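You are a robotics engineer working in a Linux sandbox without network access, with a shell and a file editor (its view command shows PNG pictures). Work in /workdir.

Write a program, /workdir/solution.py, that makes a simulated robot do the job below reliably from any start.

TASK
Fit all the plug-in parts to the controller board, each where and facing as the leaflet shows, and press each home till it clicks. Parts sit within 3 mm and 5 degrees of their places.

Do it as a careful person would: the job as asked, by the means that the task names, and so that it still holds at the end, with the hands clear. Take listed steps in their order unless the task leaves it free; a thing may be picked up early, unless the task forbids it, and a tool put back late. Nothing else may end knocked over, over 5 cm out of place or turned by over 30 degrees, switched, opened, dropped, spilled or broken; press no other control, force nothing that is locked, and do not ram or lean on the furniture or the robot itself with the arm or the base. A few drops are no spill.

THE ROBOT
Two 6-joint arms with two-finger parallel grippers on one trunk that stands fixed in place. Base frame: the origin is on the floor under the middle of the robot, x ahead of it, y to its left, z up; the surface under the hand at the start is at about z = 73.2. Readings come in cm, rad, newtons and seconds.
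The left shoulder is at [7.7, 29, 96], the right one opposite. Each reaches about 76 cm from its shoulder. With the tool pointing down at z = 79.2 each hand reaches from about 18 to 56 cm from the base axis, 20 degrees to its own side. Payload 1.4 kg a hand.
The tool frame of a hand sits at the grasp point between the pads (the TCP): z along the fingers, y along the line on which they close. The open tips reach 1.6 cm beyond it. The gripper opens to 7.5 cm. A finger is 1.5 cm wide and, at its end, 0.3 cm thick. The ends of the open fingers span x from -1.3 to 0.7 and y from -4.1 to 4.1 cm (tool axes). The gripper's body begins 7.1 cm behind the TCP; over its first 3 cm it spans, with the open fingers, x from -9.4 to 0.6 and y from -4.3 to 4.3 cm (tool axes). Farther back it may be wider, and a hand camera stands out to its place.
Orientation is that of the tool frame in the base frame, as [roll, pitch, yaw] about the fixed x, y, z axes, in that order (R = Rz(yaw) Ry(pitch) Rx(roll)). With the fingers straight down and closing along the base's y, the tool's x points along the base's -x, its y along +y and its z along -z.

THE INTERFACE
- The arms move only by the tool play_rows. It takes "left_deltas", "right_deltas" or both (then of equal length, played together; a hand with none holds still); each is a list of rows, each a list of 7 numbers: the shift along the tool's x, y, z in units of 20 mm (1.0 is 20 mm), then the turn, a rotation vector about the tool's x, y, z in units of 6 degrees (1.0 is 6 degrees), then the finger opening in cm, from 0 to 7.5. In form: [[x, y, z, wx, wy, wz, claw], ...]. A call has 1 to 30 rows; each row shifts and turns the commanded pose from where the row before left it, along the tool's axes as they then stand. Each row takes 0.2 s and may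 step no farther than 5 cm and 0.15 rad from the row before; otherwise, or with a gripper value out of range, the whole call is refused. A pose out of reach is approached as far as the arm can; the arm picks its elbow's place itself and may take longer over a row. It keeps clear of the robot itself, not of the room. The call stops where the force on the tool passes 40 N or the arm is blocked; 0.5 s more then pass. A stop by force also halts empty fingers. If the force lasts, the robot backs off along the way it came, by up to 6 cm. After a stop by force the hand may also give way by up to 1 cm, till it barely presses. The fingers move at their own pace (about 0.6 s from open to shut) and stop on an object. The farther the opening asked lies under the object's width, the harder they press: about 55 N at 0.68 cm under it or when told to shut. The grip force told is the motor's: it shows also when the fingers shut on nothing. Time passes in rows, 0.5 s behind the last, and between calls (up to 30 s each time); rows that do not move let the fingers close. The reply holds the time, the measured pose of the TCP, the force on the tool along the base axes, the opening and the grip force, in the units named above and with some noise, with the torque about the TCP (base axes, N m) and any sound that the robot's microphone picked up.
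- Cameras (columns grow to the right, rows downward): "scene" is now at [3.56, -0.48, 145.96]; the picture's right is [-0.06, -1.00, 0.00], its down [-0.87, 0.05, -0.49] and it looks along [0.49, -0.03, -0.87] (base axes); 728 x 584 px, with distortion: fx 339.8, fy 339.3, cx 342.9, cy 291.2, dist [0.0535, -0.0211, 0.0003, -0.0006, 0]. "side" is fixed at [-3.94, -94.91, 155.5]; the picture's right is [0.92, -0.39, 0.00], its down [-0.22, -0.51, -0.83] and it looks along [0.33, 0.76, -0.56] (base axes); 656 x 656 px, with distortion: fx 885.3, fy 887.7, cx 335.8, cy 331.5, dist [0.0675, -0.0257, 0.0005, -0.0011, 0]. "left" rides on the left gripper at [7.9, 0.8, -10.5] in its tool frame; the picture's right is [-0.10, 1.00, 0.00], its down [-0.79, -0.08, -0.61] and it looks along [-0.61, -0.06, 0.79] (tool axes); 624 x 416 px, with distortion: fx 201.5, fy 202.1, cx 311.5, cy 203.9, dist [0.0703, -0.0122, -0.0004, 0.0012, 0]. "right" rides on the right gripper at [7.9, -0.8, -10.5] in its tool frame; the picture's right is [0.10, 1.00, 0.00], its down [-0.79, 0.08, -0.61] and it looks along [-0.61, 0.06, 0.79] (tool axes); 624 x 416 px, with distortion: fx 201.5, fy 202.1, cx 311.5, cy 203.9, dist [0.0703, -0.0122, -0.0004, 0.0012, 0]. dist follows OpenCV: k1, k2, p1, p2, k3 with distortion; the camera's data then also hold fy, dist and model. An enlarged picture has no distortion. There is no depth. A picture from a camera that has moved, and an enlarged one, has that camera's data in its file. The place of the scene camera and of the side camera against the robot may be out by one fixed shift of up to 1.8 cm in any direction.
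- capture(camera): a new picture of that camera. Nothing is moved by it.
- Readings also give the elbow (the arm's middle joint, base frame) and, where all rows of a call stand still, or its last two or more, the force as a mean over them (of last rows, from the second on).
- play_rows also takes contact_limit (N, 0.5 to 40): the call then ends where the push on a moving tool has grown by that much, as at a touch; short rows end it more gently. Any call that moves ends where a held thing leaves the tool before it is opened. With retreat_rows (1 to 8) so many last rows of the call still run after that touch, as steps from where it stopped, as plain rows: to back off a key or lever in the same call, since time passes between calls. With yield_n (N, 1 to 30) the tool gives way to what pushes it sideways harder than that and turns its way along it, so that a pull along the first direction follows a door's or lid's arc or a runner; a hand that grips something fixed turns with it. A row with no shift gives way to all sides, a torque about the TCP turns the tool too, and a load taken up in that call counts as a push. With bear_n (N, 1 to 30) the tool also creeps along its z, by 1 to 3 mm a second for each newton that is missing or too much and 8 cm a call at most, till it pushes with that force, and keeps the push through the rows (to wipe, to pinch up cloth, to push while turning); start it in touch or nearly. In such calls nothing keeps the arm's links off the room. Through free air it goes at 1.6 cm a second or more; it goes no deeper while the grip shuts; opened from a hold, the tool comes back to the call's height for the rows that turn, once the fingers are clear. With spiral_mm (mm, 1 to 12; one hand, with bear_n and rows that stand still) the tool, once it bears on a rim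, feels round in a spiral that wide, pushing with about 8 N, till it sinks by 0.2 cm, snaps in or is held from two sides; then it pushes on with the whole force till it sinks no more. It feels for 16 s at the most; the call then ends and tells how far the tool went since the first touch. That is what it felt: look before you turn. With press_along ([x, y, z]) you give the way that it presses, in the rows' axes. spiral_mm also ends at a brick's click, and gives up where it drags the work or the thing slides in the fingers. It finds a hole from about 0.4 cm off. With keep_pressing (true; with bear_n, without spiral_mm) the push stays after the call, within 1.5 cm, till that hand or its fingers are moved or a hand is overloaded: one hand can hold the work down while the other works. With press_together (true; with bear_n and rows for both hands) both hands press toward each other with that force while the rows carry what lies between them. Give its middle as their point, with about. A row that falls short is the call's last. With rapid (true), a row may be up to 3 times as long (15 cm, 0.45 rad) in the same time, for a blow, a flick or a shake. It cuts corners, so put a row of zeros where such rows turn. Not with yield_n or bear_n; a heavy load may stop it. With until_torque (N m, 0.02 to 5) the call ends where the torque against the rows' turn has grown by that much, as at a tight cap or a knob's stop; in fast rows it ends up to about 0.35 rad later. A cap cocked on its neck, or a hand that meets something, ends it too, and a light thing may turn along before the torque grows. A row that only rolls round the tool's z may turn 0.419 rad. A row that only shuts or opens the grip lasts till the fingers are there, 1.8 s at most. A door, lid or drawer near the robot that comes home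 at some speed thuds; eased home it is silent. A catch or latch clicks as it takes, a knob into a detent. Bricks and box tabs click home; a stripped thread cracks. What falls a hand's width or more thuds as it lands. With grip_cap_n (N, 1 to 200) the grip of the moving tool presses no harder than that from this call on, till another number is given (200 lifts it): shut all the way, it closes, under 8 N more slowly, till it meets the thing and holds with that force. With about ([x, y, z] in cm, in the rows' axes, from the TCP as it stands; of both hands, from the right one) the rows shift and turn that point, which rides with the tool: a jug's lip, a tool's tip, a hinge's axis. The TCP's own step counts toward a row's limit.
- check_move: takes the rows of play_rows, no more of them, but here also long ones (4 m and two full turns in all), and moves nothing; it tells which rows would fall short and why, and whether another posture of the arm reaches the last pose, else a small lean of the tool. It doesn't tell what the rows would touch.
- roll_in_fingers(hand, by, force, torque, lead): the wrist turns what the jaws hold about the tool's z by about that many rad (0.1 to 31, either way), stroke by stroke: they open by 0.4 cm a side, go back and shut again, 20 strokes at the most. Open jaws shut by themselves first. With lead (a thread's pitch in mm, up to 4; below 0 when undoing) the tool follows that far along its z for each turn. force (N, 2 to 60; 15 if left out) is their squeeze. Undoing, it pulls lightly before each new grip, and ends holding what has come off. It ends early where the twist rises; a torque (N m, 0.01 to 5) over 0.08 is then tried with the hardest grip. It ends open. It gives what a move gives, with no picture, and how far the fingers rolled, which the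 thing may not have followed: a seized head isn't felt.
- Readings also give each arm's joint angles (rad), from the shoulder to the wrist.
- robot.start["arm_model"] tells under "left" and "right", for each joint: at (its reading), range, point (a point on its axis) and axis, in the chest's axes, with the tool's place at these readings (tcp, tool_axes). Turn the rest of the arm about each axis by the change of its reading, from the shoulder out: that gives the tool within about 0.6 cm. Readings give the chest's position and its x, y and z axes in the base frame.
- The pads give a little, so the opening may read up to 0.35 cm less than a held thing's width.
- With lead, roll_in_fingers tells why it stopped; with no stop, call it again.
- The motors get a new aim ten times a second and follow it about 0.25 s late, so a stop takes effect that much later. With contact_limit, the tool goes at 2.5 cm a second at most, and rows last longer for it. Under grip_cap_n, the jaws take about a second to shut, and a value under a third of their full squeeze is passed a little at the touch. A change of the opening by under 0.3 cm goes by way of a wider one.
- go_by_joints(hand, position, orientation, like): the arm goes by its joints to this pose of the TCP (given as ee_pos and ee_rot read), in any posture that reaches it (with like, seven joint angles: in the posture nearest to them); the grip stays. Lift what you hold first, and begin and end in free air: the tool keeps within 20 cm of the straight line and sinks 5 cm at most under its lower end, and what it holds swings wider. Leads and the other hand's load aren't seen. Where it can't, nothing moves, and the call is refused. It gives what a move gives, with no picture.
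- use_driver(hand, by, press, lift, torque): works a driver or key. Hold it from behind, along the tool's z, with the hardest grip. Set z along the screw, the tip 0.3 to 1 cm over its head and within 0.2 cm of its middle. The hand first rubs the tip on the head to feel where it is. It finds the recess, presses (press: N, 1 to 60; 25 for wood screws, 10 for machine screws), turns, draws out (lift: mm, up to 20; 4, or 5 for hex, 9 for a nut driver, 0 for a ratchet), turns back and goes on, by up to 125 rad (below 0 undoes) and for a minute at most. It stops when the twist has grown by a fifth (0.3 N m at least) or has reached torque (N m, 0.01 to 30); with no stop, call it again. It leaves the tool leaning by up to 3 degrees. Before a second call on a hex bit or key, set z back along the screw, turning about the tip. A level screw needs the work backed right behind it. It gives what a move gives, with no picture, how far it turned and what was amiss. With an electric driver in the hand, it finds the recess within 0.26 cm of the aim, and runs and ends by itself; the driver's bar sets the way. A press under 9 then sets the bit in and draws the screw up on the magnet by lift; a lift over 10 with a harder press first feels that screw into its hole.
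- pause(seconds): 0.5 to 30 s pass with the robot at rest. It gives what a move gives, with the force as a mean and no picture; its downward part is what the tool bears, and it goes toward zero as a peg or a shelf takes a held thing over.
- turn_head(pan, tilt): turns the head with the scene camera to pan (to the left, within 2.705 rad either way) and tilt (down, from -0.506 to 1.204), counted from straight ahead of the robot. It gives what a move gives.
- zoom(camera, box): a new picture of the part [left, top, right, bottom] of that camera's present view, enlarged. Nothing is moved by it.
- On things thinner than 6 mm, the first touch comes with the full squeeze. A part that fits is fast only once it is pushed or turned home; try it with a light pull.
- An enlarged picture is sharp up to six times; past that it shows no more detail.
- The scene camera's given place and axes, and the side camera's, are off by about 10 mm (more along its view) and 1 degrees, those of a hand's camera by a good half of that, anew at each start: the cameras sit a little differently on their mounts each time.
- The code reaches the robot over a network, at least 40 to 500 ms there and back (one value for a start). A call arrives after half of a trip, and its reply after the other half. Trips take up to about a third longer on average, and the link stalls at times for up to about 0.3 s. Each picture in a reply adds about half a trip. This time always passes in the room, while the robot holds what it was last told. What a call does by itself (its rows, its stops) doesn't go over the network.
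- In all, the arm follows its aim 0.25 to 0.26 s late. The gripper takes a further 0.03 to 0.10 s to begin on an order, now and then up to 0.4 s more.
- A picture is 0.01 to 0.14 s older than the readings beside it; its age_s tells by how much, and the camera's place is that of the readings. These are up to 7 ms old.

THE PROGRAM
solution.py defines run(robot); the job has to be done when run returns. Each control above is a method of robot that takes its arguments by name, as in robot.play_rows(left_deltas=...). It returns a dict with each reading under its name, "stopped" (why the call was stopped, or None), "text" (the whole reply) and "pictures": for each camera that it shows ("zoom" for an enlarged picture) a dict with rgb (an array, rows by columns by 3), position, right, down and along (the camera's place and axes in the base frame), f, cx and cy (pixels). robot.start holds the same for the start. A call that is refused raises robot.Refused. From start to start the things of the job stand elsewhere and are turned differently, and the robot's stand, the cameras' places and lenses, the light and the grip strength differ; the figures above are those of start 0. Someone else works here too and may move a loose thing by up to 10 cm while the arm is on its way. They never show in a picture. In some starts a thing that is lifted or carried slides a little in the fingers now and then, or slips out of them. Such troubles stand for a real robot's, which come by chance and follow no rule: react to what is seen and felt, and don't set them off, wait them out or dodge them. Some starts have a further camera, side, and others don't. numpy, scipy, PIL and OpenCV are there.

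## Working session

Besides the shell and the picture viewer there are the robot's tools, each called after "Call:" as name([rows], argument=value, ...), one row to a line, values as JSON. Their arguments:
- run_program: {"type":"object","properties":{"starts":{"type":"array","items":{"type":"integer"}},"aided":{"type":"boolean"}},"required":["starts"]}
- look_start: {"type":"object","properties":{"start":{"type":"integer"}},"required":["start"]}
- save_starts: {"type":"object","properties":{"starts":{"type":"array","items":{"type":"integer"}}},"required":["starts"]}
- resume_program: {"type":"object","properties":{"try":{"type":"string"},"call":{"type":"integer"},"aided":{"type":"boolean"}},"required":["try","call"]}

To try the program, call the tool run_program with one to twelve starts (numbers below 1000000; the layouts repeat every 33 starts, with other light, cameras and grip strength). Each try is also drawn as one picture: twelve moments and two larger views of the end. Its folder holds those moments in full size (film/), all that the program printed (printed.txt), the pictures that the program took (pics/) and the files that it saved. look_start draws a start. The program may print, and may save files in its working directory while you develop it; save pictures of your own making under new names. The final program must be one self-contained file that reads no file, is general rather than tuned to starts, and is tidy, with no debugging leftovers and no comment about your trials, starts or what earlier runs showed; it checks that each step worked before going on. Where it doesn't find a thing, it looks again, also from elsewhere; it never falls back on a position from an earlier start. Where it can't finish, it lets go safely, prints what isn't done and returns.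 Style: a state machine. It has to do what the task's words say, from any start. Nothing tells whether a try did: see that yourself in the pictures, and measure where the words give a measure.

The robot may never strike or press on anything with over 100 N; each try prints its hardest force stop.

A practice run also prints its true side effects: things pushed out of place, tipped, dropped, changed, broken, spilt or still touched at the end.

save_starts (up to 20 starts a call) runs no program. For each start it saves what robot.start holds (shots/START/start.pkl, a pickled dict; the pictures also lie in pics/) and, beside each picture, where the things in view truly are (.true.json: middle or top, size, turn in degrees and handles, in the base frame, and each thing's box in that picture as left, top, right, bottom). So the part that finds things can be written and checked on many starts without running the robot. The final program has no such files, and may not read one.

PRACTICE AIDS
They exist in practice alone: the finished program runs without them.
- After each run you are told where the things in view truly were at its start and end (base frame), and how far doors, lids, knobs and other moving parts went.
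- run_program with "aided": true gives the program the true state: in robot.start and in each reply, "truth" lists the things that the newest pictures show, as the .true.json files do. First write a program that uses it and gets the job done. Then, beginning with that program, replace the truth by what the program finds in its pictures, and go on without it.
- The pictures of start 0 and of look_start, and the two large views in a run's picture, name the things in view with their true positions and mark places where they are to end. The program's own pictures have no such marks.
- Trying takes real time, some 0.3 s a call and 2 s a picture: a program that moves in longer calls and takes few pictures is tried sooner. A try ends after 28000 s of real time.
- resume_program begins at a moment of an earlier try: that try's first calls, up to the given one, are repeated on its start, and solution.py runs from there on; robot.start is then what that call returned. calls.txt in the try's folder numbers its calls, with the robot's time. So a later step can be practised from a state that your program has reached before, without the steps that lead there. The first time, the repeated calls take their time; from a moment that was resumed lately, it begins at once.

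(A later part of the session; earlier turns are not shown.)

```bash
cd /workdir && cat src/arms.py
```

```text
from things import *

# ---------------------------------------------------------------- an arm: its errors, its moves and its camera

STIFFNESS = np.array([80.0, 80.0, 80.0, 10.0, 10.0, 10.0])
FRICTION_LAG = np.array([0.0085, 0.027, 0.019, 0.02, 0.017, 0.016])
LAG_BIAS = np.array([0.0, -0.004, -0.003, 0.0, 0.0, 0.0])
FLEX = 0.055
LINK_WEIGHTS = np.array([13.7, 9.8, 4.4, 3.9, 5.9])
HAND_PICTURE = np.array([624, 416])
# An arm's errors: joint offsets, play against the motor's pull, sag per N m, the camera's turn about the TCP, the TCP's shift.
OFFSET, PLAY, SAG, TURN, SHIFT = (slice(a, b) for a, b in ((0, 6), (6, 12), (12, 18), (18, 21), (21, 24)))
ERROR_MEAN = np.concatenate([np.zeros(6), [0.0025, 0.0, 0.0, 0.0, 0.001, 0.0003],
                             [0, 0.0008, 0.0005, 0.004, 0.004, 0], np.zeros(6)])
ERROR_SPREAD = np.concatenate([[0.015, 0.015, 0.02, 0.05, 0.05, 0.06], np.full(6, 0.001),
                               [1e-6, 0.0006, 0.0006, 0.004, 0.004, 1e-6], np.full(3, 0.012), np.full(3, 0.1)])


def gravity_torque(hand, q):
    T, points, axes = arm_chain(hand, q)
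    centres = np.vstack([(points[1:4] + points[2:5]) / 2, points[4], apply(T, (-4.4, 0, -9))])
    arm = centres[None] - points[:, None]
    torque = (axes[:, None, 1] * arm[..., 0] - axes[:, None, 0] * arm[..., 1]) * LINK_WEIGHTS / 100
    return np.triu(torque, -1).sum(1)


def point_jacobian(hand, q, point):
    """How a point that rides on the tool (base frame) moves with each joint; 3 x 6."""
    _, points, axes = arm_chain(hand, q)
    return np.cross(axes, point - points).T


class Stance:
    """What an arm's motors read at one moment, and what they were told."""

    def __init__(self, hand, read, aim):
        self.hand, self.read, self.aim = hand, read, aim
        self.pull = np.tanh((aim - read) / (0.7 * FRICTION_LAG))
        self.load = gravity_torque(hand, read)

    def joints(self, errors):
        give = errors[PLAY] * self.pull + FLEX * (self.aim - self.read)
        return self.read + errors[OFFSET] - give + errors[SAG] * self.load

    def tool(self, errors):
        return forward(self.hand, self.joints(errors)) @ pose(None, errors[SHIFT])


class Arm:
    """One arm. Its joint angles and poses are the true ones, as far as its errors are known."""

    def __init__(self, robot, hand):
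        self.robot, self.hand = robot, hand
        self.errors = ERROR_MEAN.copy()
        self.lag = LAG_BIAS + [-FRICTION_LAG, FRICTION_LAG]
        self.claw, self.adrift, self.sounds = 7.5, False, ""
        self.told = read_pose(robot.start, hand)
        self.aim = inverse(hand, self.told)
        self.hear(robot.start)
        own = robot.start["pictures"][hand]
        self.lens = own["f"], np.array([own["cx"], own["cy"]])
        self.mount = self.told_mount = inv(self.told) @ Picture.of(own).T
        self.gains = 1.0

    def hear(self, reply):
        self.reply = reply
        self.sounds += str(reply.get("heard", ""))
        coarse, fine = joints_of(reply, self.hand), inverse(self.hand, read_pose(reply, self.hand))
        self.stance = Stance(self.hand, fine if np.abs(fine - coarse).max() < 0.004 else coarse, self.aim)
        self.width = reply[self.hand + "_gripper_width"]

    @property
    def joints(self):
        return self.stance.joints(self.errors)

    @property
    def tool(self):
        return self.stance.tool(self.errors)

    def camera_on_tool(self, errors=None):
        return pose(rot((self.errors if errors is None else errors)[TURN])) @ self.mount

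    def camera(self, stance=None, errors=None):
        errors = self.errors if errors is None else errors
        return (stance or self.stance).tool(errors) @ self.camera_on_tool(errors)

    def solve(self, T):
        return inverse(self.hand, T @ pose(None, -self.errors[SHIFT]), LEAST_BEND)

    def motor_angles(self, q):
        return q - self.errors[OFFSET] - self.errors[SAG] * gravity_torque(self.hand, q)

    def load_lag(self, q):
        """How much more than usual the shoulder lags under its load."""
        return 0.002 * (gravity_torque(self.hand, q)[1] - 8.5) * np.eye(6)[1]

    def lead(self, q, way):
        """How far the aim must lie beyond the joints to keep them going the given ways (-1 or 1 each)."""
        return (1 + FLEX) * np.where(way > 0, self.lag[1], self.lag[0]) + (self.errors[PLAY] + self.load_lag(q)) * way

    def rows_to(self, aims, claws):
        """The rows that give the motors these aims."""
        rows, told, last = [], self.told, self.aim
        for aim, opening in zip(aims, claws):
            aim = np.clip(aim, JOINT_LOW + 0.01, JOINT_HIGH - 0.01)
            aim[2] = max(aim[2], 0.12 - FOREARM_BEND)
            n = int((np.abs(aim - last) @ (55, 55, 50, 25, 18, 5)) / 14.5 + np.abs(aim - last).sum() / 1.5) + 1
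            n = max(n, int(angle_between(forward(self.hand, aim), told) / 0.36) + 1)
            for k in range(1, n + 1):
                T = forward(self.hand, last + (aim - last) * k / n)
                step, told = inv(told) @ T, T
                rows.append([*(step[:3, 3] / 2).tolist(), *(rotvec(step) / math.radians(6)).tolist(), float(opening)])
            last = aim
        return rows, last

    def play(self, aims, claw=None, **options):
        """Give the motors these aims, a row each."""
        claws = np.broadcast_to(self.claw if claw is None else claw, len(aims))
        rows, self.aim = self.rows_to(aims, claws)
        self.told, self.claw = forward(self.hand, self.aim), float(claws[-1])
        if any(np.linalg.norm(row[:3]) > 2.45 or np.linalg.norm(row[3:6]) > 1.4 for row in rows):
            options["rapid"] = True
        for k in range(0, len(rows), 30):
            reply = self.robot.play_rows(**{self.hand + "_deltas": rows[k:k + 30]}, **options)
            if reply["stopped"] or "out of reach" in reply["text"]:
                self.told, self.aim, self.adrift = read_pose(reply, self.hand), joints_of(reply, self.hand), True
                self.hear(reply)
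                if not reply["stopped"]:
                    self.jump(self.aim + self.lag.mean(0))
                break
            self.hear(reply)

    def allows(self, path):
        """Whether the robot would let the arm go through these joint angles."""
        rows = self.rows_to([self.motor_angles(q) for q in path], [self.claw] * len(path))[0]
        return len(rows) > 30 or "would fall short" not in self.robot.check_move(**{self.hand + "_deltas": rows})["text"]

    def jump(self, aim):
        """Go to an aim by the robot's own planner, if it can; that also puts the commanded pose beyond doubt."""
        T = forward(self.hand, aim)
        try:
            reply = self.robot.go_by_joints(hand=self.hand, position=T[:3, 3].tolist(),
                                            orientation=Rotation.from_matrix(T[:3, :3]).as_euler("xyz").tolist())
        except self.robot.Refused:
            return
        self.aim, self.told, self.adrift = np.array(aim, float), T, False
        self.hear(reply)

    def move(self, path, claw=None, pace=1.0, rest=1, **options):
        """Go through the joint angles of a path, leading each joint by its friction, and ease to rest."""
        q, aims = self.joints, []
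        begin, lead = q, np.clip(self.aim - self.motor_angles(q), *(0.6 * self.lag))
        for goal in path:
            A, B = forward(self.hand, q), forward(self.hand, goal)
            n = int(max(np.linalg.norm(B[:3, 3] - A[:3, 3]) / 4.5, np.abs(goal - q).max() / 0.2) / pace) + 1
            way = np.where(np.abs(goal - q) > 0.002, np.sign(goal - q), 0)
            lead = np.where(way == 0, lead, self.lead(goal, way))
            steps = np.append(np.arange(1, n), n - np.array((0.4, 0.1, 0) if rest and goal is path[-1] else (0,)))
            aims += [self.motor_angles(q + (goal - q) * k / n) + lead for k in steps]
            begin, q = q, goal
        self.play(aims + aims[-1:] * rest, claw, **options)
        self.learn_lag(np.where(np.abs(q - begin) > 0.01, way, 0) * (rest > 0))

    def creep(self, wanted, tries=10):
        """Nudge single joints till wanted(), the change that each still needs, is zero. True if it got there."""
        extra = np.zeros(6)
        for _ in range(tries):
            change, q = wanted(), self.joints
            if not change.any():
                return True
            way = np.sign(change)
            extra = np.where(extra * way > 0, extra, 0)
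            easy = self.stance.read + np.clip(self.aim - self.stance.read, *(0.6 * self.lag))
            aim = np.where(way == 0, easy, self.motor_angles(q + change) + self.lead(q, way) + extra)
            self.play([aim, aim])
            extra = np.where((self.joints - q) * way < 0.4 * np.abs(change), extra + 0.0025 * way, 0)
        return not wanted().any()

    def push(self, q, point, force, rows=2):
        """Exert a force (base axes) at a point, about the joint angles q."""
        torque = point_jacobian(self.hand, q, point).T @ np.asarray(force, float) / 100
        aim = self.motor_angles(q) + self.lag.mean(0) + torque / STIFFNESS
        self.play([(self.aim + aim) / 2] + [aim] * rows)

    def reach(self, goal, within=np.inf, **options):
        """Go straight to a tool pose, and make up for a miss of more than so much, with the wrist where it can."""
        def wanted():
            miss, changes = goal[:3, 3] - self.tool[:3, 3], []
            J = point_jacobian(self.hand, self.joints, self.tool[:3, 3])
            for joints in ([], [3, 4], [1, 3, 4], [2, 3, 4], [0, 3, 4]):
                used = J * np.isin(range(6), joints)
                change = np.linalg.solve(used.T @ used + 3 * np.eye(6), used.T @ miss)
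                left = np.linalg.norm(miss - J @ change)
                changes.append((left + 10 * np.abs(change).max(), change))
                if left < within and len(joints) < 3:
                    changes = changes[-1:]
                    break
            change = min(changes, key=lambda c: c[0])[1]
            return np.where(np.abs(change) * np.linalg.norm(J, axis=0) > 0.05, change, 0)

        self.move(self.line(goal), **options)
        if within < np.inf and np.linalg.norm(self.tool[:3, 3] - goal[:3, 3]) > 0.7:
            self.move([self.solve(goal)])
        self.creep(wanted, 3)

    def learn_lag(self, way):
        lag = self.aim - self.stance.read - self.load_lag(self.joints) * way
        for j in np.flatnonzero(way):
            if 0.3 < lag[j] * way[j] / FRICTION_LAG[j] < 2.0:
                self.lag[int(way[j] > 0), j] += 0.15 * (lag[j] - self.lag[int(way[j] > 0), j])

    def line(self, goal, step=1.5):
        """Joint angles along the straight way to a tool pose."""
        start = self.tool
        n = int(max(np.linalg.norm(goal[:3, 3] - start[:3, 3]) / step, angle_between(start, goal) / 0.1)) + 1
        return [self.solve(blend(start, goal, k / n)) for k in range(1, n + 1)]

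    def grip(self, claw, rows=3, **options):
        self.play([self.aim] * rows, claw, **options)

    def holds(self, width):
        """Whether the fingers have stopped on something of about this width."""
        return max(width - 0.6, 0.25 * width) < self.width < width + 0.5

    def look(self, target=None, zoom=3.0):
        """An enlarged picture of the hand's camera around a point (base frame), with the fingers as blockers."""
        f, centre = self.lens
        if target is not None:
            P = apply(inv(self.camera()), target)
            centre = centre + f * P[:2] / P[2]
        half = HAND_PICTURE / zoom / 2
        centre = np.clip(centre, half, HAND_PICTURE - half)
        frame = np.concatenate([centre - half, centre + half]).round().astype(int).tolist()
        reply = self.robot.zoom(camera=self.hand, box=frame)
        self.sounds += str(reply.get("heard", ""))
        picture = Picture.of(reply["pictures"]["zoom"])
        picture.balance(self.gains)
        self.stance = Stance(self.hand, inverse(self.hand, picture.T @ inv(self.told_mount)), self.aim)
        picture.stance, picture.width = self.stance, self.width
        self.add_fingers(picture)
        return picture

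    def add_fingers(self, picture):
        hulls = gripper_hulls(inv(self.camera_on_tool()), picture.width)
        picture.blockers = hulls[:1] + hulls[len(BODY_HULLS):]

    def find_fingers(self, pictures):
        """Correct the camera's place on the tool by where the open fingers lie in these pictures."""
        ends = np.repeat(FINGER_OUTLINE[:-1], 4, axis=0)
        along = np.repeat(np.diff(FINGER_OUTLINE, axis=0), 4, axis=0)
        outline = ends + along * np.tile((0.15, 0.38, 0.62, 0.85), len(FINGER_OUTLINE) - 1)[:, None]
        V = inv(self.mount)
        sets = []
        for picture in pictures:
            for side in (-1, 1):
                Q = apply(V, outline * (1, side, 1) + (0, side * picture.width / 2, 0))
                t = picture.project(Q + 0.01 * (along * (1, side, 1)) @ V[:3, :3].T) - picture.project(Q)
                sets.append((picture, Q, side * t[:, ::-1] * (-1, 1) / np.linalg.norm(t, axis=1, keepdims=True)))

        def contrast(shifts):
            total = 0.0
            for picture, Q, inward in sets:
                uv = picture.project(Q + shifts[:, None])
                outside, inside = (picture.sample(uv + s * gap * inward) for s in (-1, 1))
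                dark = 1 / (1 + (inside.max(-1) / 130) ** 6) / (1 + (np.ptp(inside, axis=-1) / 30) ** 4)
                step = np.linalg.norm(outside - inside, axis=-1)
                total = total + (dark * step / (step + 40)).mean(1)
            return total / len(sets)

        shift = np.zeros(3)
        for spans, counts in (((1.2, 1.2, 1.8), (25, 25, 13)), ((0.12, 0.12, 0.36), (9, 9, 13)), ((0.04, 0.04, 0.1), (9, 9, 11))):
            gap = max(1.5, 1.2 * spans[0] / counts[0] * pictures[0].f / 13)
            grid = np.stack(np.meshgrid(*(np.linspace(-s, s, n) for s, n in zip(spans, counts))), -1).reshape(-1, 3)
            scores = contrast(shift + grid)
            shift = shift + grid[np.argmax(scores)]
        self.mount = inv(shifted(V, shift))
        return scores.max(), shift


class Calibration:
    """The board's pose and both arms' errors, fitted to all sights of the board from the hands."""

    def __init__(self, arms, board):
        self.arms, self.first_guess, self.board, self.sights = arms, board, board, []
        self.state = np.zeros(4 + 24 * len(arms))
        self.spread = np.concatenate([(0.015, 1.5, 1.5, 0.3)] + [ERROR_SPREAD] * len(arms))

    def add(self, arm, picture, fitted):
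        """Take in the board's fitted pose in a hand's picture."""
        doubt = 4 * np.linalg.inv(fitted.information + 1e-6 * np.eye(6))
        doubt += np.linalg.inv(information(0.0015, 0.035))
        self.sights.append((arm, picture.stance, fitted.T, np.linalg.cholesky(np.linalg.inv(doubt)).T))
        self.solve()

    def fix_board(self):
        """Keep the board's pose as it is from now on."""
        self.first_guess, self.state[:4], self.spread[:4] = self.board, 0.0, 1e-4

    def solve(self):
        for _ in range(3):
            H = np.diag(1 / self.spread ** 2)
            b = -H @ self.state
            for arm, stance, seen, weight in self.sights:
                miss, J = self.system(arm, stance, seen)
                miss, J = weight @ miss, weight @ J
                trust = 1 / (1 + miss @ miss / 40)
                H += trust * J.T @ J
                b += trust * J.T @ miss
            self.state += np.linalg.solve(H, b)
            self.board = pose(rz(self.state[0]) @ self.first_guess[:3, :3], self.first_guess[:3, 3] + self.state[1:4])
            for k, arm in enumerate(self.arms):
                arm.errors = ERROR_MEAN + self.state[4 + 24 * k:28 + 24 * k]

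    def system(self, arm, stance, seen):
        """How far the board is seen from where it is expected, and how that expectation changes with the state."""
        flange, points, axes = arm_chain(arm.hand, stance.joints(arm.errors))
        tool = flange @ pose(None, arm.errors[SHIFT])
        V = inv(tool @ arm.camera_on_tool())
        centre = apply(self.board, BOARD.centre)

        def turns(axes, points):
            return np.hstack([axes, np.cross(axes, centre - points)]).T

        joints, R = turns(axes, points), tool[:3, :3]
        J = np.zeros((6, len(self.state)))
        J[:, :1] = turns(np.array([[0.0, 0.0, 1.0]]), self.board[:3, 3])
        J[3:, 1:4] = np.eye(3)
        k = 4 + 24 * self.arms.index(arm)
        J[:, k:k + 24] = -np.hstack([joints, -joints * stance.pull, joints * stance.load, turns(R.T, tool[:3, 3]),
                                     np.vstack([np.zeros((3, 3)), R])])
        return pose_error(seen, V @ self.board, BOARD.centre), np.vstack([V[:3, :3] @ J[:3], V[:3, :3] @ J[3:]])
```

```bash
cd /workdir && cat src/moves.py
```

```text
from plan import *

# ---------------------------------------------------------------- moves and looks that the job's states share

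PARK = np.array([-0.8, -0.1, 1.75, 1.25, 0.0, 0.0])
TRAVEL_HEIGHT = 9.0
UP = np.array([0.0, 0.0, 1.0])
ALL_POINTS = np.vstack([TIP_POINTS[::4], BODY_POINTS])


class Trouble(Exception):
    """A step has not worked; the job lets go and looks afresh."""


def back(T, distance):
    return T @ pose(None, (0, 0, -distance))


def alike(tools, tool):
    """Which of some tool poses a hand reaches from another one by a small move."""
    return ((tools[:, :3, :3] * tool[:3, :3]).sum((1, 2)) > 2.6) & (np.linalg.norm(tools[:, :3, 3] - tool[:3, 3], axis=1) < 4.5)


def within_limits(arm, q):
    return np.clip(q, JOINT_LOW + arm.errors[OFFSET] + 0.03, JOINT_HIGH + arm.errors[OFFSET] - 0.03)


def room_along(arm, other, relief, path, load):
    """The least room that a gripper and its load (points in tool axes) have along a way through joint angles."""
    tools = np.array([forward(arm.hand, a + (b - a) * s) for a, b in zip(path, path[1:])
                      for s in np.linspace(0, 1, int(np.abs(b - a).max() / 0.05) + 2)])
    points = np.vstack([ALL_POINTS, np.pad(load, ((0, 0), (0, 1)))]).astype(np.float32)
    x, y, z = placed_points(inv(other.tool) @ tools, arm.claw, points)
    gaps = [hull.gap(x, y, z) for hull in BODY_HULLS] + [hull.gap(x, np.abs(y) - other.width / 2, z) for hull in FINGER_HULLS[1]]
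    return min(clearance(relief, tools, arm.claw, points, 1.0).min(), np.min(gaps), body_room(arm.hand, tools).min())


def travel(arm, other, relief, table, goal, load=np.zeros((0, 3)), **options):
    """Go to a tool pose, over the things on the table and round the other gripper."""
    def above(T, height):
        return within_limits(arm, arm.solve(shifted(T, UP * max(table + height - T[2, 3], 0))))

    start, end, ways = arm.joints, within_limits(arm, arm.solve(goal)), []
    for cost, height in enumerate((0, TRAVEL_HEIGHT, TRAVEL_HEIGHT + 4, TRAVEL_HEIGHT + 9)):
        a, b = above(arm.tool, height), above(goal, height)
        ways.append((cost, [a, b]))
        for extra, detour in enumerate(((0, -0.25, 0.1), (-0.25, -0.25, 0.2), (-0.5, -0.5, 0.3))):
            ways.append((cost + extra + 1.5, [a, (a + b) / 2 + (*detour, 0, 0, 0), b]))
    enough = min(2.5, *(room_along(arm, other, relief, [q, q], load) - 0.2 for q in (start, end)))
    best = -np.inf, None
    for _, way in sorted(ways, key=lambda w: w[0]):
        path = [start] + [q for q in way if min(np.abs(q - start).max(), np.abs(q - end).max()) > 0.02] + [end]
        inner = [start + (path[1] - start) * min(1, 0.12 / np.abs(path[1] - start).max()), *path[1:-1],
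                 end + (path[-2] - end) * min(1, 0.12 / np.abs(path[-2] - end).max())] if np.abs(end - start).max() > 0.3 else None
        room = room_along(arm, other, relief, path, load) - enough
        if inner is not None:
            room = min(room, room_along(arm, other, relief, inner, load) - min(enough + 1.0, 2.5))
        best = max(best, (room, path), key=lambda found: found[0])
        if room >= 0:
            break
    arm.move(best[1][1:], **options)


def views_of(arm, relief, point, distance):
    """Tool poses from which a hand's camera has a point before it: the easiest one, then with joints as unlike as may be."""
    views = []
    for yaw, lean, side in itertools.product(np.radians(np.arange(-150, 151, 30)), (-0.35, 0, 0.35), (-0.35, 0, 0.35)):
        R = rz(yaw) @ ry(math.pi - lean) @ rx(side)
        T = pose(R, point - R @ apply(arm.mount, (0, 0, distance)) + R[:, 0] * 4)
        q = arm.solve(T)
        room = min(clearance(relief, T[None], 7.5, ALL_POINTS, 4.0)[0], body_room(arm.hand, T))
        if joint_margin(q) > 0.15 and room > 0.18 * distance:
            views.append((T, q))
    chosen = []
    while views and len(chosen) < 7:
        merits = [min((np.linalg.norm((q - p) * (1, 1, 1, 1, 1, 0.5)) for _, p in chosen), default=joint_margin(q) - 0.2 * abs(q[5]))
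                  for _, q in views]
        chosen.append(views.pop(int(np.argmax(merits))))
    return [T for T, _ in chosen]


def at_height(camera, T, point, height, share=1.0):
    """The pose T moved along the camera's line of sight so that its point comes (a share of the way) to a height."""
    place = apply(T, point)
    sight = unit(place - camera[:3, 3])
    return shifted(T, share * sight * (place[2] - height) / max(-sight[2], 0.5))


def zoom_for(model, distance):
    return float(np.clip(0.8 * distance / (model.radius + 2.0), 2.0, 4.5))


def locate(arm, part, bench, others):
    """A part's pose as a hand's camera sees it near its expected place; None if it isn't there."""
    distance = np.linalg.norm(part.middle - arm.camera()[:3, 3])
    picture = arm.look(part.middle, zoom_for(part.model, distance))
    camera, model, known = arm.camera(), part.model, bench.things + others
    V = inv(camera)
    start = camera @ best_shift(model, picture, V @ part.T, 1.2 * picture.f / distance)
    middle = apply(start, model.centre)
    search = Search(part.kind, picture, camera, picture.project(apply(V, middle)), bench, known)
    found = [search.polish(T, False) for T in (start, turned(start, math.pi * start[:3, 2], middle))]
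    found[0].score += 0.04
    if max(s.score for s in found) < 1.25 - 0.3 * part.kind.drab or max(s.edges for s in found) < 0.72:
        sweep = Sweep(picture, camera, bench, others, distance)
        for pixel in [picture.project(apply(V, part.middle))] + list(sweep.pixels(part.kind, False))[:2]:
            search = Search(part.kind, picture, camera, pixel, bench, known)
            found.append(search.polish(search.best()[0].T, False))
            found[-1].score -= 0.06 + 0.03 * np.linalg.norm(apply(found[-1].T, model.centre) - part.middle)
    best = max(found, key=lambda s: s.score)
    part.score = best.score
    return best.T if best.score > 0.75 else None


class Hold:
    """A part in an arm's fingers, with its pose C as fitted in that hand's camera.

    A picture tells the part's distance poorly. belief weighs the errors that it may have, by how the part touched down."""

    ERRORS = np.linspace(-0.8, 0.8, 81)
    UNTOUCHED = 1 / (1 + ((ERRORS + 0.05) / 0.2) ** 2) ** 1.5
    SLIPS = ([((0, 0, 0), farther) for farther in (0, -0.4, 0.4)] +
             [((0, s * angle, 0), 0) for angle in (0.1, 0.22, 0.4, 0.6) for s in (-1, 1)] +
             [(s * angle * np.eye(3)[k], 0) for angle in (0.08, 0.18) for k in (2, 0) for s in (-1, 1)])

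    def __init__(self, arm, part, grasp, T):
        """T is where the part was as the fingers closed; they square it up and bring it to their middle."""
        self.arm, self.part, self.grasp, self.lay = arm, part, grasp, part.T
        P = inv(arm.tool) @ T
        contact = apply(P, grasp.contact[0])
        across = P[:3, :3] @ grasp.G[0, :3, 1]
        P = shifted(turned(P, np.cross(across, (0, 1, 0)), contact), (0, -contact[1], 0))
        self.C = self.anchor = inv(arm.camera_on_tool()) @ P
        self.width, self.support, self.belief, self.centred = arm.width, None, self.UNTOUCHED, None

    @property
    def sight_line(self):
        return unit(apply(self.C, self.part.model.centre))

    @property
    def error(self):
        return self.ERRORS[self.belief.argmax()]

    @property
    def in_camera(self):
        return shifted(self.C, self.sight_line * self.error)

    @property
    def T(self):
        return self.arm.camera() @ self.in_camera

    @property
    def G(self):
        """The tool's pose in the part's frame."""
        return inv(self.arm.camera_on_tool() @ self.in_camera)

    @property
    def load(self):
        return apply(inv(self.G), self.part.model.outline)

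    def touches(self, rim):
        """Take in that the pins stand on a socket's rim, in its mouth or beside it. Gives the chance of the mouth."""
        kind, V = self.part.kind, inv(rim) @ self.arm.camera()
        misses = apply(V @ self.C, kind.feet) - kind.feet + self.ERRORS[:, None, None] * (V[:3, :3] @ self.sight_line)
        sunk, aside = -misses[..., 2].min(1), np.abs(misses[..., :2]).max((1, 2))
        self.centred = 1 / (1 + (aside / 0.115) ** 6)
        on_rim = 1 / (1 + (sunk / 0.07) ** 2) ** 1.5
        entered = np.maximum(1 / (1 + ((sunk - kind.give) / 0.12) ** 4), 0.5 * (sunk > -0.04) * (sunk < kind.give))
        self.weigh(self.centred * entered + (1 - self.centred) * (on_rim + 0.1 * (sunk > 0) * (aside > 0.25)))
        return self.centred @ self.belief / self.belief.sum()

    def weigh(self, likelihood):
        belief = self.belief * (likelihood + 0.02)
        self.belief = 0.97 * belief / belief.max() + 0.03 * self.UNTOUCHED

    def firmness(self, turn, shift):
        """The information that the pads give: they let the part turn and slide only in their own plane."""
        R, wobble = np.kron(np.eye(2), self.arm.camera_on_tool()[:3, :3]), 0.015 + 0.004 * self.part.model.radius
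        return R.T @ information((wobble, turn, wobble), (shift, 0.08, shift)) @ R

    def see(self, picture):
        """Follow the part in a picture of its hand's camera. False if it isn't in the fingers."""
        model = self.part.model
        best = fit(model, [(picture, np.eye(4))], self.C, (7, 4, 3, 2, 2), (self.anchor, self.firmness(0.03, 0.15)))
        if self.support is None or best.support < 0.85 * self.support:
            for got in self.slipped(picture):
                if got.support > best.support + 0.04 and got.count > 0.5 * best.count:
                    best, self.anchor, self.belief = got, got.T, self.UNTOUCHED
                if best.support > 0.75:
                    break
            if self.support is None:
                self.anchor = best.T
            self.support = best.support
        self.C = best.T
        picture.blockers.append((model, self.C))
        return best.support > 0.33 and self.arm.holds(self.width)

    def slipped(self, picture):
        """The part's fits to a picture from the ways in which it may have slipped."""
        model, views, tool = self.part.model, [(picture, np.eye(4))], inv(self.arm.camera_on_tool())[:3, :3]
        contact, wide = apply(self.C, self.grasp.contact[0]), np.clip(0.008 * model.radius * picture.f, 7, 22)
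        for turn, farther in self.SLIPS:
            start = shifted(turned(self.C, tool @ turn, contact), farther * self.sight_line)
            if model.radius < 4:
                start = best_shift(model, picture, start, 0.05 * picture.f)
                start = shifted(start, -tool[:, 1] * (tool[:, 1] @ (apply(start, self.grasp.contact[0]) - contact)) * 0.5)
            yield fit(model, views, start, (wide, 0.6 * wide, 0.4 * wide, 3, 2, 2), (start, self.firmness(0.08, 0.25)))


def passed_in(picture, C, hold, reach):
    """The fitted pose of a part that the other hand holds, within reach of the pose C in this picture."""
    model, fingers = hold.part.model, picture.blockers
    picture.blockers = fingers + gripper_hulls(C @ hold.G, hold.arm.width)
    C = best_shift(model, picture, C, reach * picture.f / 17)
    picture.blockers = fingers + gripper_hulls(C @ hold.G, hold.arm.width)
    return fit(model, [(picture, np.eye(4))], C, (7, 4, 3, 2, 2), (C, information(0.02, 0.25)))


def board_in(model, picture, C, place, reach):
    """The board's fitted pose in a hand's picture. It is turned as in C, with its point place likely within reach of there."""
    fits = []
    for radius in np.array([reach, 1.5]) * picture.f / apply(C, place)[2]:
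        start = shifted(C, apply(best_shift(model, picture, C, radius), place) - apply(C, place))
        fits.append(fit(model, [(picture, np.eye(4))], start, (6, 4, 2.5, 2), (start, information(0.005, 0.25))))
        if fits[-1].support > 0.5:
            break
    return max(fits, key=lambda got: got.support)


def land(arm, carried, rim, span):
    """Bring a pose that rides on the tool over the pose rim with the wrist, then lower it with the shoulder alone
    and press lightly. A turn about the upright counts by span. Gives the joint angles at the touch."""
    def outlook():
        T = arm.tool @ carried
        J, axes = point_jacobian(arm.hand, arm.joints, T[:3, 3]), arm_chain(arm.hand, arm.joints)[2]
        J = np.vstack([J, span * axes[:, 2]])
        off = np.append(T[:3, 3] - rim[:3, 3], span * rotvec(T @ inv(rim))[2])
        fall = J[:, 1] / J[2, 1]
        return (off - fall * off[2])[[0, 1, 3]], (J - np.outer(fall, J[2]))[[0, 1, 3]], off[2] / J[2, 1], J[2, 1]

    def wanted():
        miss, slide = outlook()[:2]
        change = np.zeros(6)
        change[3:] = np.linalg.solve(slide[:, 3:], -miss)
        return np.where(np.abs(change) * np.linalg.norm(slide, axis=0) > 0.045, change, 0)

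    arm.creep(wanted, 6)
    height, rate = outlook()[2:]
    q = arm.joints - height * np.eye(6)[1]
    aim = arm.stance.read + np.clip(arm.aim - arm.stance.read, *(0.6 * arm.lag))
    aim[1] = arm.motor_angles(q)[1] + arm.lead(q, np.ones(6))[1] - 0.5 / rate
    arm.play([aim] * 2)
    arm.push(q, (arm.tool @ carried)[:3, 3], -7 * UP)
    return q
```

```bash
cd /workdir && cat src/job.py
```

```text
from moves import *

# ---------------------------------------------------------------- the job's states

class Job:
    """Each state does one step, checks it and gives the next state."""

    TRIES = 10

    def __init__(self, robot):
        self.robot = robot
        self.arms = [Arm(robot, hand) for hand in SIDE]
        self.loose = [Part(KINDS[name]) for _, name, _ in STEPS]
        self.fitted, self.given_up = {}, set()
        self.tries = [0] * len(STEPS)
        self.bench = self.calibration = self.board_model = self.head_view = None
        self.step = self.part = self.due = self.planner = self.plan = self.hold = self.seen = None
        self.gains = self.q = self.presses = None

    def run(self):
        state = self.begin
        while state is not None:
            try:
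                state = state()
            except Trouble as trouble:
                print("Trying again:", trouble)
                state = self.recover

    # ------------------------------------------------------------ helpers

    def other(self, arm):
        return self.arms[arm is self.arms[0]]

    def others(self, part):
        return [p for p in self.loose + list(self.fitted.values()) if p is not part and p.T is not None]

    def seats(self, step):
        seat = self.bench.board.T @ pose(None, STEPS[step][2])
        return [seat, seat @ pose(rz(math.pi))][:1 + KINDS[STEPS[step][1]].reversible]

    def step_of(self, part):
        """The first open step for a part's kind."""
        return next(k for k, step in enumerate(STEPS) if step[1] == part.kind.name and k not in self.fitted)

    def planner_for(self, part, due, without=None):
        others = [p for p in self.others(part) if p is not without]
        return Planner(self.arms, self.bench, part, others, self.seats(self.step_of(part)), due)

    def travel(self, arm, goal, **options):
        held = self.hold if self.hold is not None and self.hold.arm is arm else None
        relief = self.bench.relief.with_things(self.others(self.hold and self.hold.part))
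        if held:
            options["load"] = held.load
        travel(arm, self.other(arm), relief, self.bench.table, goal, pace=1.2 if held else 1.8, **options)

    def parked(self, arm):
        return np.abs(arm.joints - PARK).max() < 0.2

    def park(self, arm):
        if not self.parked(arm):
            self.travel(arm, forward(arm.hand, PARK), rest=0)
        if arm.adrift:
            arm.jump(PARK)

    def over_board(self, part, margin):
        P = apply(inv(self.bench.board.T) @ part.T, part.model.points(*part.model.edge_points(0.5)[:2]))
        return bool(np.all(np.abs(P[:, :2]) < BOARD.hi[0, :2] + margin, axis=1).any())

    def stuck(self, part):
        """Whether a part reaches both over and under the board."""
        heights = apply(part.T, part.model.corners)[:, 2] - self.bench.board.T[2, 3]
        return self.over_board(part, 0.1) and heights.min() < -0.5 and heights.max() > 0

    def rested(self, part, T):
        """A pose as a hand sees it, brought to the height of what the part lies on."""
        corners = apply(T, part.model.corners)
        gap = (corners[:, 2] - self.bench.relief.at(corners)).min()
        return shifted(T, -UP * gap) if abs(gap) < 0.55 else T

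    def check_hold(self):
        hold, model = self.hold, self.part.model
        if not hold.see(hold.arm.look(apply(hold.T, model.centre), zoom_for(model, 15))):
            raise Trouble("the %s isn't in the fingers as it should be" % self.part.kind.name)

    def survey(self):
        """Take the head camera's enlarged picture of the bench and find the board in it."""
        for pan, tilt in ((0.0, 1.05), (0.0, 0.95), (0.25, 1.1), (-0.25, 1.1)):
            self.robot.turn_head(pan=pan, tilt=tilt)
            lens, tiles = self.robot.start["pictures"]["scene"], []
            half = np.array(lens["rgb"].shape[1::-1]) / SURVEY_F / 2
            for middle in itertools.product((-0.6, -0.19, 0.22, 0.63), (-0.135, 0.2)):
                frame = np.concatenate([middle - half, middle + half]) * lens["f"] + [lens["cx"], lens["cy"]] * 2
                tiles.append(Picture.of(self.robot.zoom(camera="scene", box=frame.round().astype(int).tolist())["pictures"]["zoom"]))
            picture = stitch(tiles)
            board = find_board(picture) if self.head_view is None else self.board_again(picture)
            if board.support > 0.4:
                if self.head_view is None:
                    self.gains = white_gains(picture, board.T)
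                picture.balance(self.gains)
                self.head_view = picture, board.T
                return True
        return False

    def board_again(self, picture):
        earlier, C = self.head_view
        return find_near(self.board_model, picture, inv(picture.T) @ earlier.T @ C, 12, prior=information(0.01, 0.5), pixels=4.0)

    # ------------------------------------------------------------ getting ready

    def begin(self):
        for arm in self.arms:
            arm.jump(PARK)
        if not self.survey():
            print("The board is not to be seen.")
            return self.finish
        picture, C = self.head_view
        T = picture.T @ C
        board = pose(rz(math.atan2(T[1, 0], T[0, 0])), (*T[:2, 3], TABLE_GUESS + BOARD_HEIGHT))
        self.bench, self.board_model = Bench(picture, board @ inv(C), board), BOARD
        self.calibration = Calibration(self.arms, board)
        return self.calibrate

    def calibrate(self):
        """Learn each arm's errors from views of the board."""
        for arm in self.arms:
            good, gains = 0, []
            for k, view in enumerate(views_of(arm, self.bench.relief, self.bench.board.T[:3, 3], 27)):
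                self.travel(arm, view, rest=2)
                picture = arm.look(None, 2.4)
                if k == 0:
                    arm.find_fingers([picture])
                    arm.add_fingers(picture)
                turns = (0,) if good > 1 else (0, -0.06, 0.06, -0.12, 0.12)
                got = find_near(BOARD, picture, inv(arm.camera()) @ self.calibration.board, 30 if good > 1 else 90, turns)
                if got.support > 0.5:
                    self.calibration.add(arm, picture, got)
                    gains.append(white_gains(picture, got.T))
                    good += 1
                if good == 4:
                    break
            arm.gains = np.median([g for g in gains if g is not None] or [1.0], axis=0)
            self.park(arm)
        self.calibration.fix_board()
        picture, C = self.head_view
        self.bench = Bench(picture, self.calibration.board @ inv(C), self.calibration.board)
        return self.find_parts

    def look_around(self):
        for arm in self.arms:
            self.park(arm)
        self.survey()
        return self.find_parts

    def find_parts(self):
        """Keep the loose parts that still lie where they were, and search for the others."""
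        picture, C = self.head_view
        sweep = Sweep(picture, self.bench.board.T @ inv(C), self.bench, list(self.fitted.values()), 85.0)
        for part in self.loose:
            if part.T is not None and not sweep.confirm(part):
                part.T = None
        sweep.find([part for part in self.loose if part.T is None])
        return self.choose

    def search(self):
        """Look over the bench from close by for a part that the head's camera hasn't found."""
        self.tries[self.step] += 2
        part = next(p for p in self.loose if p.kind.name == STEPS[self.step][1])
        board, table = self.bench.board.T, self.bench.table
        places = [np.array([x, y, table]) for x, y in grid((26, board[1, 3] - 40), (63, board[1, 3] + 41), 18).reshape(-1, 2)]
        last = part.ghosts[-1] if part.ghosts else self.bench.foams[0].middle if self.bench.foams else board[:3, 3]
        while places:
            place = places.pop(int(np.argmin([np.linalg.norm(p - last) for p in places])))
            arm = self.arms[int(place[1] < 0)]
            for view in views_of(arm, self.bench.relief, place, 24)[:1]:
                self.park(self.other(arm))
                self.travel(arm, view, claw=7.5, rest=2)
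                sweep = Sweep(arm.look(place, 2.4), arm.camera(), self.bench, self.others(part), 26.0)
                if not sweep.find([part]) and part.score > Sweep.SURE:
                    return self.choose
                part.T = None
        part.ghosts = part.ghosts[-1:]
        return self.look_around

    # ------------------------------------------------------------ choosing

    def choose(self):
        """First clear the board of loose parts, then take the leaflet's next step."""
        open_steps = [k for k in range(len(STEPS)) if k not in self.fitted and k not in self.given_up]
        if not open_steps:
            return self.finish
        self.step = open_steps[0]
        name, kind, _ = STEPS[self.step]
        if self.tries[self.step] >= self.TRIES:
            self.given_up.add(self.step)
            return self.choose
        placed = [part for part in self.loose if part.T is not None]
        in_the_way = [part for part in placed if self.over_board(part, 0.5) and part.moves < 6]
        if in_the_way:
            self.part, self.due = max(in_the_way, key=lambda p: p.middle[2] - 9 * self.stuck(p) - 3 * p.moves), False
            self.part.moves += 1
            return self.approach
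        parts = [part for part in placed if part.kind.name == kind]
        if not parts:
            return self.search
        self.part, self.due = min(parts, key=lambda p: self.planner_for(p, True).pick_up().cost), True
        return self.approach

    def plan_pick(self, ready=None):
        """The plan for the chosen part, liking the arm that is ready; if there is none, one for the part in its way."""
        def bias(arm, grasps):
            tools, costs = self.part.T @ grasps.G, 0.0
            if self.stuck(self.part):
                off_centre = np.linalg.norm(apply(self.part.T, grasps.contact)[:, :2] - self.part.middle[:2], axis=1)
                costs = 8 * (1 + tools[:, 2, 2]) + 2 * off_centre + 2 * grasps.cost + 3 * (np.abs(arm.solve(tools)[:, 5]) > 1.6)
            return costs + 1.5 * (ready is not None) * ((arm is not ready) | ~alike(tools, back(arm.tool, -BACK_OFF)))

        self.planner = self.planner_for(self.part, self.due)
        plan = self.planner.pick_up(bias)
        if plan.cost < np.inf:
            return plan
        near = [p for p in self.others(self.part) if p in self.loose and p.moves < 6]
        for blocker in sorted(near, key=lambda p: np.linalg.norm(p.middle - self.part.middle) - p.model.radius):
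            if self.planner_for(self.part, self.due, blocker).pick_up().cost < np.inf:
                planner = self.planner_for(blocker, False)
                plan = planner.pick_up()
                if plan.cost < np.inf:
                    self.part, self.due, self.planner = blocker, False, planner
                    blocker.moves += 1
                    return plan
        return self.planner.snatch()

    # ------------------------------------------------------------ picking up

    def approach(self):
        """Bring a hand before the part and look at it from there, till the grasp suits what is seen."""
        self.plan = self.plan_pick()
        for _ in range(4):
            if self.plan.cost == np.inf:
                raise Trouble("no way to pick up the " + self.part.kind.name)
            part, arm, grasp = self.part, self.plan.arm, self.plan.grasp
            self.park(self.other(arm))
            self.travel(arm, back(part.T @ grasp.G[0], BACK_OFF), claw=min(grasp.width[0] + 2.0, 7.5), rest=2)
            self.seen = locate(arm, part, self.bench, self.others(part))
            if self.seen is None:
                part.ghosts.append(part.middle)
                part.T = self.plan = None
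                raise Trouble("the %s isn't where it was" % part.kind.name)
            height = apply(self.rested(part, self.seen), part.model.centre)[2]
            self.seen = at_height(arm.camera(), self.seen, part.model.centre, height, 0.5)
            part.T, part.ghosts = self.rested(part, self.seen), []
            self.plan = self.plan_pick(arm)
            if self.part is part and self.plan.arm is arm and alike(part.T @ self.plan.grasp.G, back(arm.tool, -BACK_OFF))[0]:
                return self.straddle
        raise Trouble("no steady view of the " + self.part.kind.name)

    def straddle(self):
        """Bring the open fingers round the part."""
        arm, grasp, relief = self.plan.arm, self.plan.grasp, self.planner.relief
        planned, tool = self.part.T @ grasp.G[0], self.seen @ grasp.G[0]
        claw = opening_for(relief, planned, grasp.width[0])
        depth = TIP - apply(inv(grasp.G[0]), grasp.contact[0])[2]
        arm.reach(back(tool, 2 * depth + 0.6), 0.12 if claw < grasp.width[0] + 0.9 else 0.3, claw=claw)
        if clearance(relief, planned[None], claw, TIP_POINTS, 0.0)[0] < 0.16 and depth < 0.3:
            return self.nestle
        arm.reach(tool, 0.15, pace=0.5)
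        return self.grasp

    def nestle(self):
        """Set the fingertips down beside a thin part, and shift them till the picture shows them at the right place."""
        part, arm, G, tips = self.part, self.plan.arm, self.plan.grasp.G[0], pose(None, (0, 0, TIP))
        for _ in range(4):
            land(arm, tips, self.seen @ G @ tips, 1.0)
            picture = arm.look(part.middle, zoom_for(part.model, 14))
            got = find_near(part.model, picture, inv(arm.camera()) @ self.seen, 25, prior=information(0.03, 0.2))
            if got.support < 0.33:
                break
            height = part.middle[2] + clearance(self.planner.relief, arm.tool[None], arm.claw, TIP_POINTS, 0.0)[0]
            self.seen = at_height(arm.camera(), arm.camera() @ got.T, part.model.centre, height)
            miss = (inv(self.seen @ G @ tips) @ arm.tool @ tips)[:3, 3]
            if abs(miss[0]) < 0.14 and abs(miss[1]) < (arm.claw - self.plan.grasp.width[0]) / 2:
                arm.push(arm.joints, apply(arm.tool, tips[:3, 3]), -3 * UP, 0)
                return self.grasp
            arm.reach(shifted(self.seen @ G, 0.5 * UP), 0.35, pace=0.5)
        raise Trouble("the fingers don't get round the " + part.kind.name)

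    def grasp(self):
        part, arm, grasp = self.part, self.plan.arm, self.plan.grasp
        arm.grip(0.0, 4)
        if not (arm.holds(grasp.width[0]) or self.plan.action == "drop" and arm.width > 0.05):
            raise Trouble("the fingers missed the " + part.kind.name)
        self.hold = Hold(arm, part, grasp, self.seen)
        return self.loosen if self.stuck(part) else self.lift

    def lift(self):
        arm = self.hold.arm
        start = arm.tool
        if self.plan.action == "drop" and self.over_board(self.part, 0.3) and self.part.middle[2] < self.bench.board.T[2, 3]:
            board = self.bench.board.T
            beyond = apply(inv(board), self.part.middle)[:2]
            k = int(np.argmax(np.abs(beyond) - BOARD.hi[0, :2]))
            arm.reach(shifted(start, 1.2 * np.sign(beyond[k]) * board[:3, k] + 0.3 * UP), pace=0.4)
        arm.reach(shifted(arm.tool, 3.5 * UP), pace=0.6)
        if arm.tool[2, 3] < start[2, 3] + 1.2:
            if self.over_board(self.part, 0.5):
                return self.loosen
            raise Trouble("the %s doesn't come up" % self.part.kind.name)
        return self.put_down if self.plan.action == "drop" else self.inspect

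    def loosen(self):
        """Walk a part that is stuck in the board out over its edge, twisting it to and fro under a push."""
        arm, board = self.hold.arm, self.bench.board.T
        way = WayOut(self.planner.relief, board, np.linalg.norm(self.part.model.high[:2]))
        tool, contact = arm.tool, apply(inv(self.hold.G), self.hold.grasp.contact[0])
        start = apply(tool, contact)
        for stroke in range(70):
            here = apply(arm.tool, contact)
            if here[2] > start[2] + 0.7:
                arm.reach(shifted(arm.tool, 2.5 * UP), pace=0.6)
                return self.inspect
            if arm.width < 0.6 * self.hold.width:
                break
            twisted = turned(tool, UP * 0.33 * (-1) ** stroke, start)
            q = arm.solve(shifted(twisted, (*(here - start)[:2], 0)))
            heading = board[:3, :3] @ way.heading(apply(inv(board), here))
            near_edge = (np.abs(apply(inv(board), here)[:2]) - BOARD.hi[0, :2]).max() > 0
            arm.push(q, here, 7 * heading + 8 * UP if near_edge else 12 * heading)
        self.part.T = self.hold.T
        self.hold = None
        raise Trouble("the %s is still stuck" % self.part.kind.name)

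    def inspect(self):
        """See how the part lies in the fingers."""
        self.check_hold()
        return self.decide

    def decide(self):
        hold = self.hold
        self.plan = self.planner.carry_on(hold.arm, hold.grasp.at(hold.G), hold.lay)
        if self.plan.cost == np.inf:
            raise Trouble("no way on with the " + self.part.kind.name)
        return {"fit": self.align, "put": self.put_down, "pass": self.meet}[self.plan.action]

    # ------------------------------------------------------------ putting down and passing on

    def put_down(self):
        hold, arm = self.hold, self.hold.arm
        tool = self.plan.T @ hold.G
        self.travel(arm, shifted(tool, 2 * UP))
        if arm.width < 0.25 * hold.width:
            raise Trouble("the %s has slipped" % self.part.kind.name)
        arm.reach(shifted(tool, -0.3 * UP), pace=0.35)
        self.part.T = self.rested(self.part, hold.T)
        self.let_go(arm, opening_for(self.planner.relief, tool, hold.width + 0.1))
        self.tries[self.step] += 0.5 * self.due
        return self.choose

    def let_go(self, arm, claw):
        arm.play([arm.aim] * 4, np.linspace(arm.width + 0.35, claw, 4))
        self.hold = None
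        arm.reach(back(arm.tool, 1.5), pace=0.4, rest=0)
        arm.reach(back(arm.tool, BACK_OFF - 1.5))

    def meet(self):
        """Hold the part out and bring the other hand before it."""
        hold, giver, taker, taken = self.hold, self.plan.arm, self.plan.taker, self.plan.taken
        self.travel(giver, self.plan.T @ hold.G)
        self.check_hold()
        self.seen = hold.T
        if not taker.allows([taker.solve(back(self.seen @ taken.G[0], distance)) for distance in (10, BACK_OFF, 2, -0.6)]):
            return self.meet_otherwise
        self.travel(taker, back(self.seen @ taken.G[0], BACK_OFF), claw=min(taken.width[0] + TAKER_SPARE, 7.5), rest=2)
        return self.take

    def meet_otherwise(self):
        self.part.failures.append((self.plan.grasp.family[0], self.plan.taken.family[0]))
        self.park(self.plan.taker)
        self.tries[self.step] += 0.3
        if self.tries[self.step] >= self.TRIES:
            raise Trouble("the hands don't get together")
        return self.decide

    def take(self):
        """Close in on the part by sight and grip it. Its distance is seen least well, so a further try varies that."""
        hold, taker, taken, model = self.hold, self.plan.taker, self.plan.taken, self.part.model
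        depth, claw = TIP - apply(inv(taken.G[0]), taken.contact[0])[2], taker.claw
        for farther in (-0.1, -0.4, 0.2):
            for reach, distance in ((1.2, 2 * depth + 0.7), (0.4, 0.0)):
                picture = taker.look(apply(self.seen, model.centre), zoom_for(model, 17))
                got = passed_in(picture, inv(taker.camera()) @ self.seen, hold, reach)
                if got.support < 0.33:
                    break
                self.seen = taker.camera() @ shifted(got.T, farther * unit(apply(got.T, model.centre)))
                taker.reach(back(self.seen @ taken.G[0], distance), 0.15, pace=0.5)
            miss = apply(taker.tool, (0, 0, TIP)) - apply(self.seen @ taken.G[0], (0, 0, TIP))
            if got.support >= 0.33 and np.linalg.norm(miss) < 0.4:
                taker.grip(0.0, 4)
                if taker.holds(taken.width[0]):
                    return self.hand_over
                taker.grip(claw)
            taker.reach(back(self.seen @ taken.G[0], 3.0), pace=0.6)
            self.check_hold()
        return self.meet_otherwise

    def hand_over(self):
        hold, giver = self.hold, self.plan.arm
        passed = Hold(self.plan.taker, self.part, self.plan.taken, self.seen)
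        passed.lay = hold.lay
        self.let_go(giver, hold.width + GIVER_SPARE + 0.1)
        self.hold = passed
        self.park(giver)
        return self.inspect

    # ------------------------------------------------------------ fitting

    def sight(self, reach):
        """Look at the held part and the board together, and note the pose of the part's seat as this arm sees it."""
        hold, arm, model = self.hold, self.hold.arm, self.part.model
        picture = arm.look((apply(hold.T, model.centre) + 2 * self.plan.T[:3, 3]) / 3, zoom_for(model, 16))
        if not hold.see(picture):
            raise Trouble("the %s has slipped" % self.part.kind.name)
        C = inv(arm.camera()) @ self.seen @ inv(self.plan.T) @ self.bench.board.T
        got = board_in(self.board_model, picture, C, apply(inv(self.bench.board.T), self.plan.T[:3, 3]), reach)
        if got.support < 0.3:
            raise Trouble("the board is hidden")
        self.seen = arm.camera() @ got.T @ inv(self.bench.board.T) @ self.plan.T

    def align(self):
        hold, arm, kind = self.hold, self.hold.arm, self.part.kind
        self.seen, self.presses = self.plan.T, 0
        above = self.seen @ pose(None, UP * (kind.depth + 1.8))
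        self.travel(arm, above @ hold.G, rest=2)
        if np.linalg.norm((hold.T - above)[:3, 3]) > 1.7:
            raise Trouble("the hand doesn't get over the socket")
        self.sight(0.8)
        return self.set_on

    def set_on(self):
        """Set the pins lightly on the socket, again and again till the picture shows them in its mouth."""
        hold, arm, kind = self.hold, self.hold.arm, self.part.kind
        for attempt in range(10):
            rim, arm.sounds = self.seen @ pose(None, UP * kind.depth), ""
            arm.reach(shifted(rim, 0.5 * UP) @ hold.G, 0.35, pace=0.5)
            self.q = land(arm, inv(hold.G), rim, np.linalg.norm(kind.feet, axis=1).max())
            self.sight(0.4)
            if hold.touches(self.seen @ pose(None, UP * kind.depth)) > 0.35 or "snap" in arm.sounds:
                return self.press
            arm.reach(shifted(arm.tool, 1.0 * UP), pace=0.6, rest=0)
        raise Trouble("the %s doesn't find its socket" % kind.name)

    def press(self):
        """Press harder and harder till it clicks; the hardest only on a part that goes in."""
        hold, arm = self.hold, self.hold.arm
        start = arm.tool[2, 3]
        for force in (14, 19, 24, 29, 34, 38):
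            overloaded = arm.reply["stopped"] and "blocked" not in arm.reply["stopped"]
            if "snap" in arm.sounds or overloaded or force > 25 + 2 * self.tries[self.step] and arm.tool[2, 3] > start - 0.25:
                break
            arm.push(self.q, hold.T[:3, 3], -force * UP)
        arm.push(arm.joints, hold.T[:3, 3], -1 * UP, 1)
        if "snap" in arm.sounds:
            self.let_go(arm, opening_for(self.planner.relief, self.plan.T @ hold.G, hold.width + 0.1))
            return self.verify
        hold.weigh(1 - 0.9 * hold.centred)
        self.tries[self.step] += 0.5
        self.presses += 1
        if self.presses > 4:
            raise Trouble("the %s doesn't click" % self.part.kind.name)
        arm.reach(shifted(arm.tool, 1.5 * UP), pace=0.6)
        self.sight(0.4)
        return self.set_on

    def verify(self):
        """See that the part stays home with the fingers off it."""
        part, arm = self.part, self.plan.arm
        picture = arm.look(self.plan.T[:3, 3], zoom_for(part.model, 19))
        C = inv(arm.camera()) @ self.seen
        got = find_near(part.model, picture, C, 12, prior=information(0.03, 0.15))
        picture.blockers.append((part.model, got.T))
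        place = apply(inv(self.bench.board.T), self.plan.T[:3, 3])
        board = board_in(self.board_model, picture, C @ inv(self.plan.T) @ self.bench.board.T, place, 0.3)
        off = inv(self.plan.T) @ self.bench.board.T @ inv(board.T) @ got.T
        part.T = self.plan.T @ off
        if got.support < 0.33 or np.linalg.norm(apply(off, part.kind.feet) - part.kind.feet, axis=1).max() > 0.42:
            raise Trouble("the %s isn't home" % part.kind.name)
        part.T = self.plan.T
        self.loose.remove(part)
        self.fitted[self.step] = part
        self.board_model = board_with([STEPS[k] for k in self.fitted])
        print("Fitted the %s (%s)." % (part.kind.name, STEPS[self.step][0]))
        return self.choose

    # ------------------------------------------------------------ trouble, and the end

    def recover(self):
        """Set down what is held, get the hands clear and look afresh."""
        self.tries[self.step] += 1
        if self.plan is not None and self.plan.arm is not None:
            self.part.failures.append((self.plan.arm, self.plan.grasp.family[0]))
        if self.hold is not None and self.hold.arm.width < 0.05:
            self.hold = self.part.T = None
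        for arm in self.arms:
            if not self.parked(arm) and (self.hold is None or self.hold.arm is not arm):
                arm.grip(min(max(arm.claw, arm.width + 0.7), 7.5))
                arm.reach(back(arm.tool, 3.5), pace=0.6)
                self.park(arm)
        if self.hold is not None:
            hold, arm = self.hold, self.hold.arm
            arm.reach(shifted(arm.tool, 2.5 * UP))
            self.plan = self.planner.set_down(arm, hold.grasp.at(hold.G))
            if self.plan.cost < np.inf:
                self.put_down()
            else:
                self.let_go(arm, min(hold.width + 1.5, 7.5))
            self.part.T = None
        self.plan = None
        return self.look_around

    def finish(self):
        if self.bench is not None:
            for arm in self.arms:
                self.park(arm)
        for k, (name, kind, _) in enumerate(STEPS):
            if k not in self.fitted:
                print("Not done: the %s (%s)." % (kind, name))


def run(robot):
    Job(robot).run()
```

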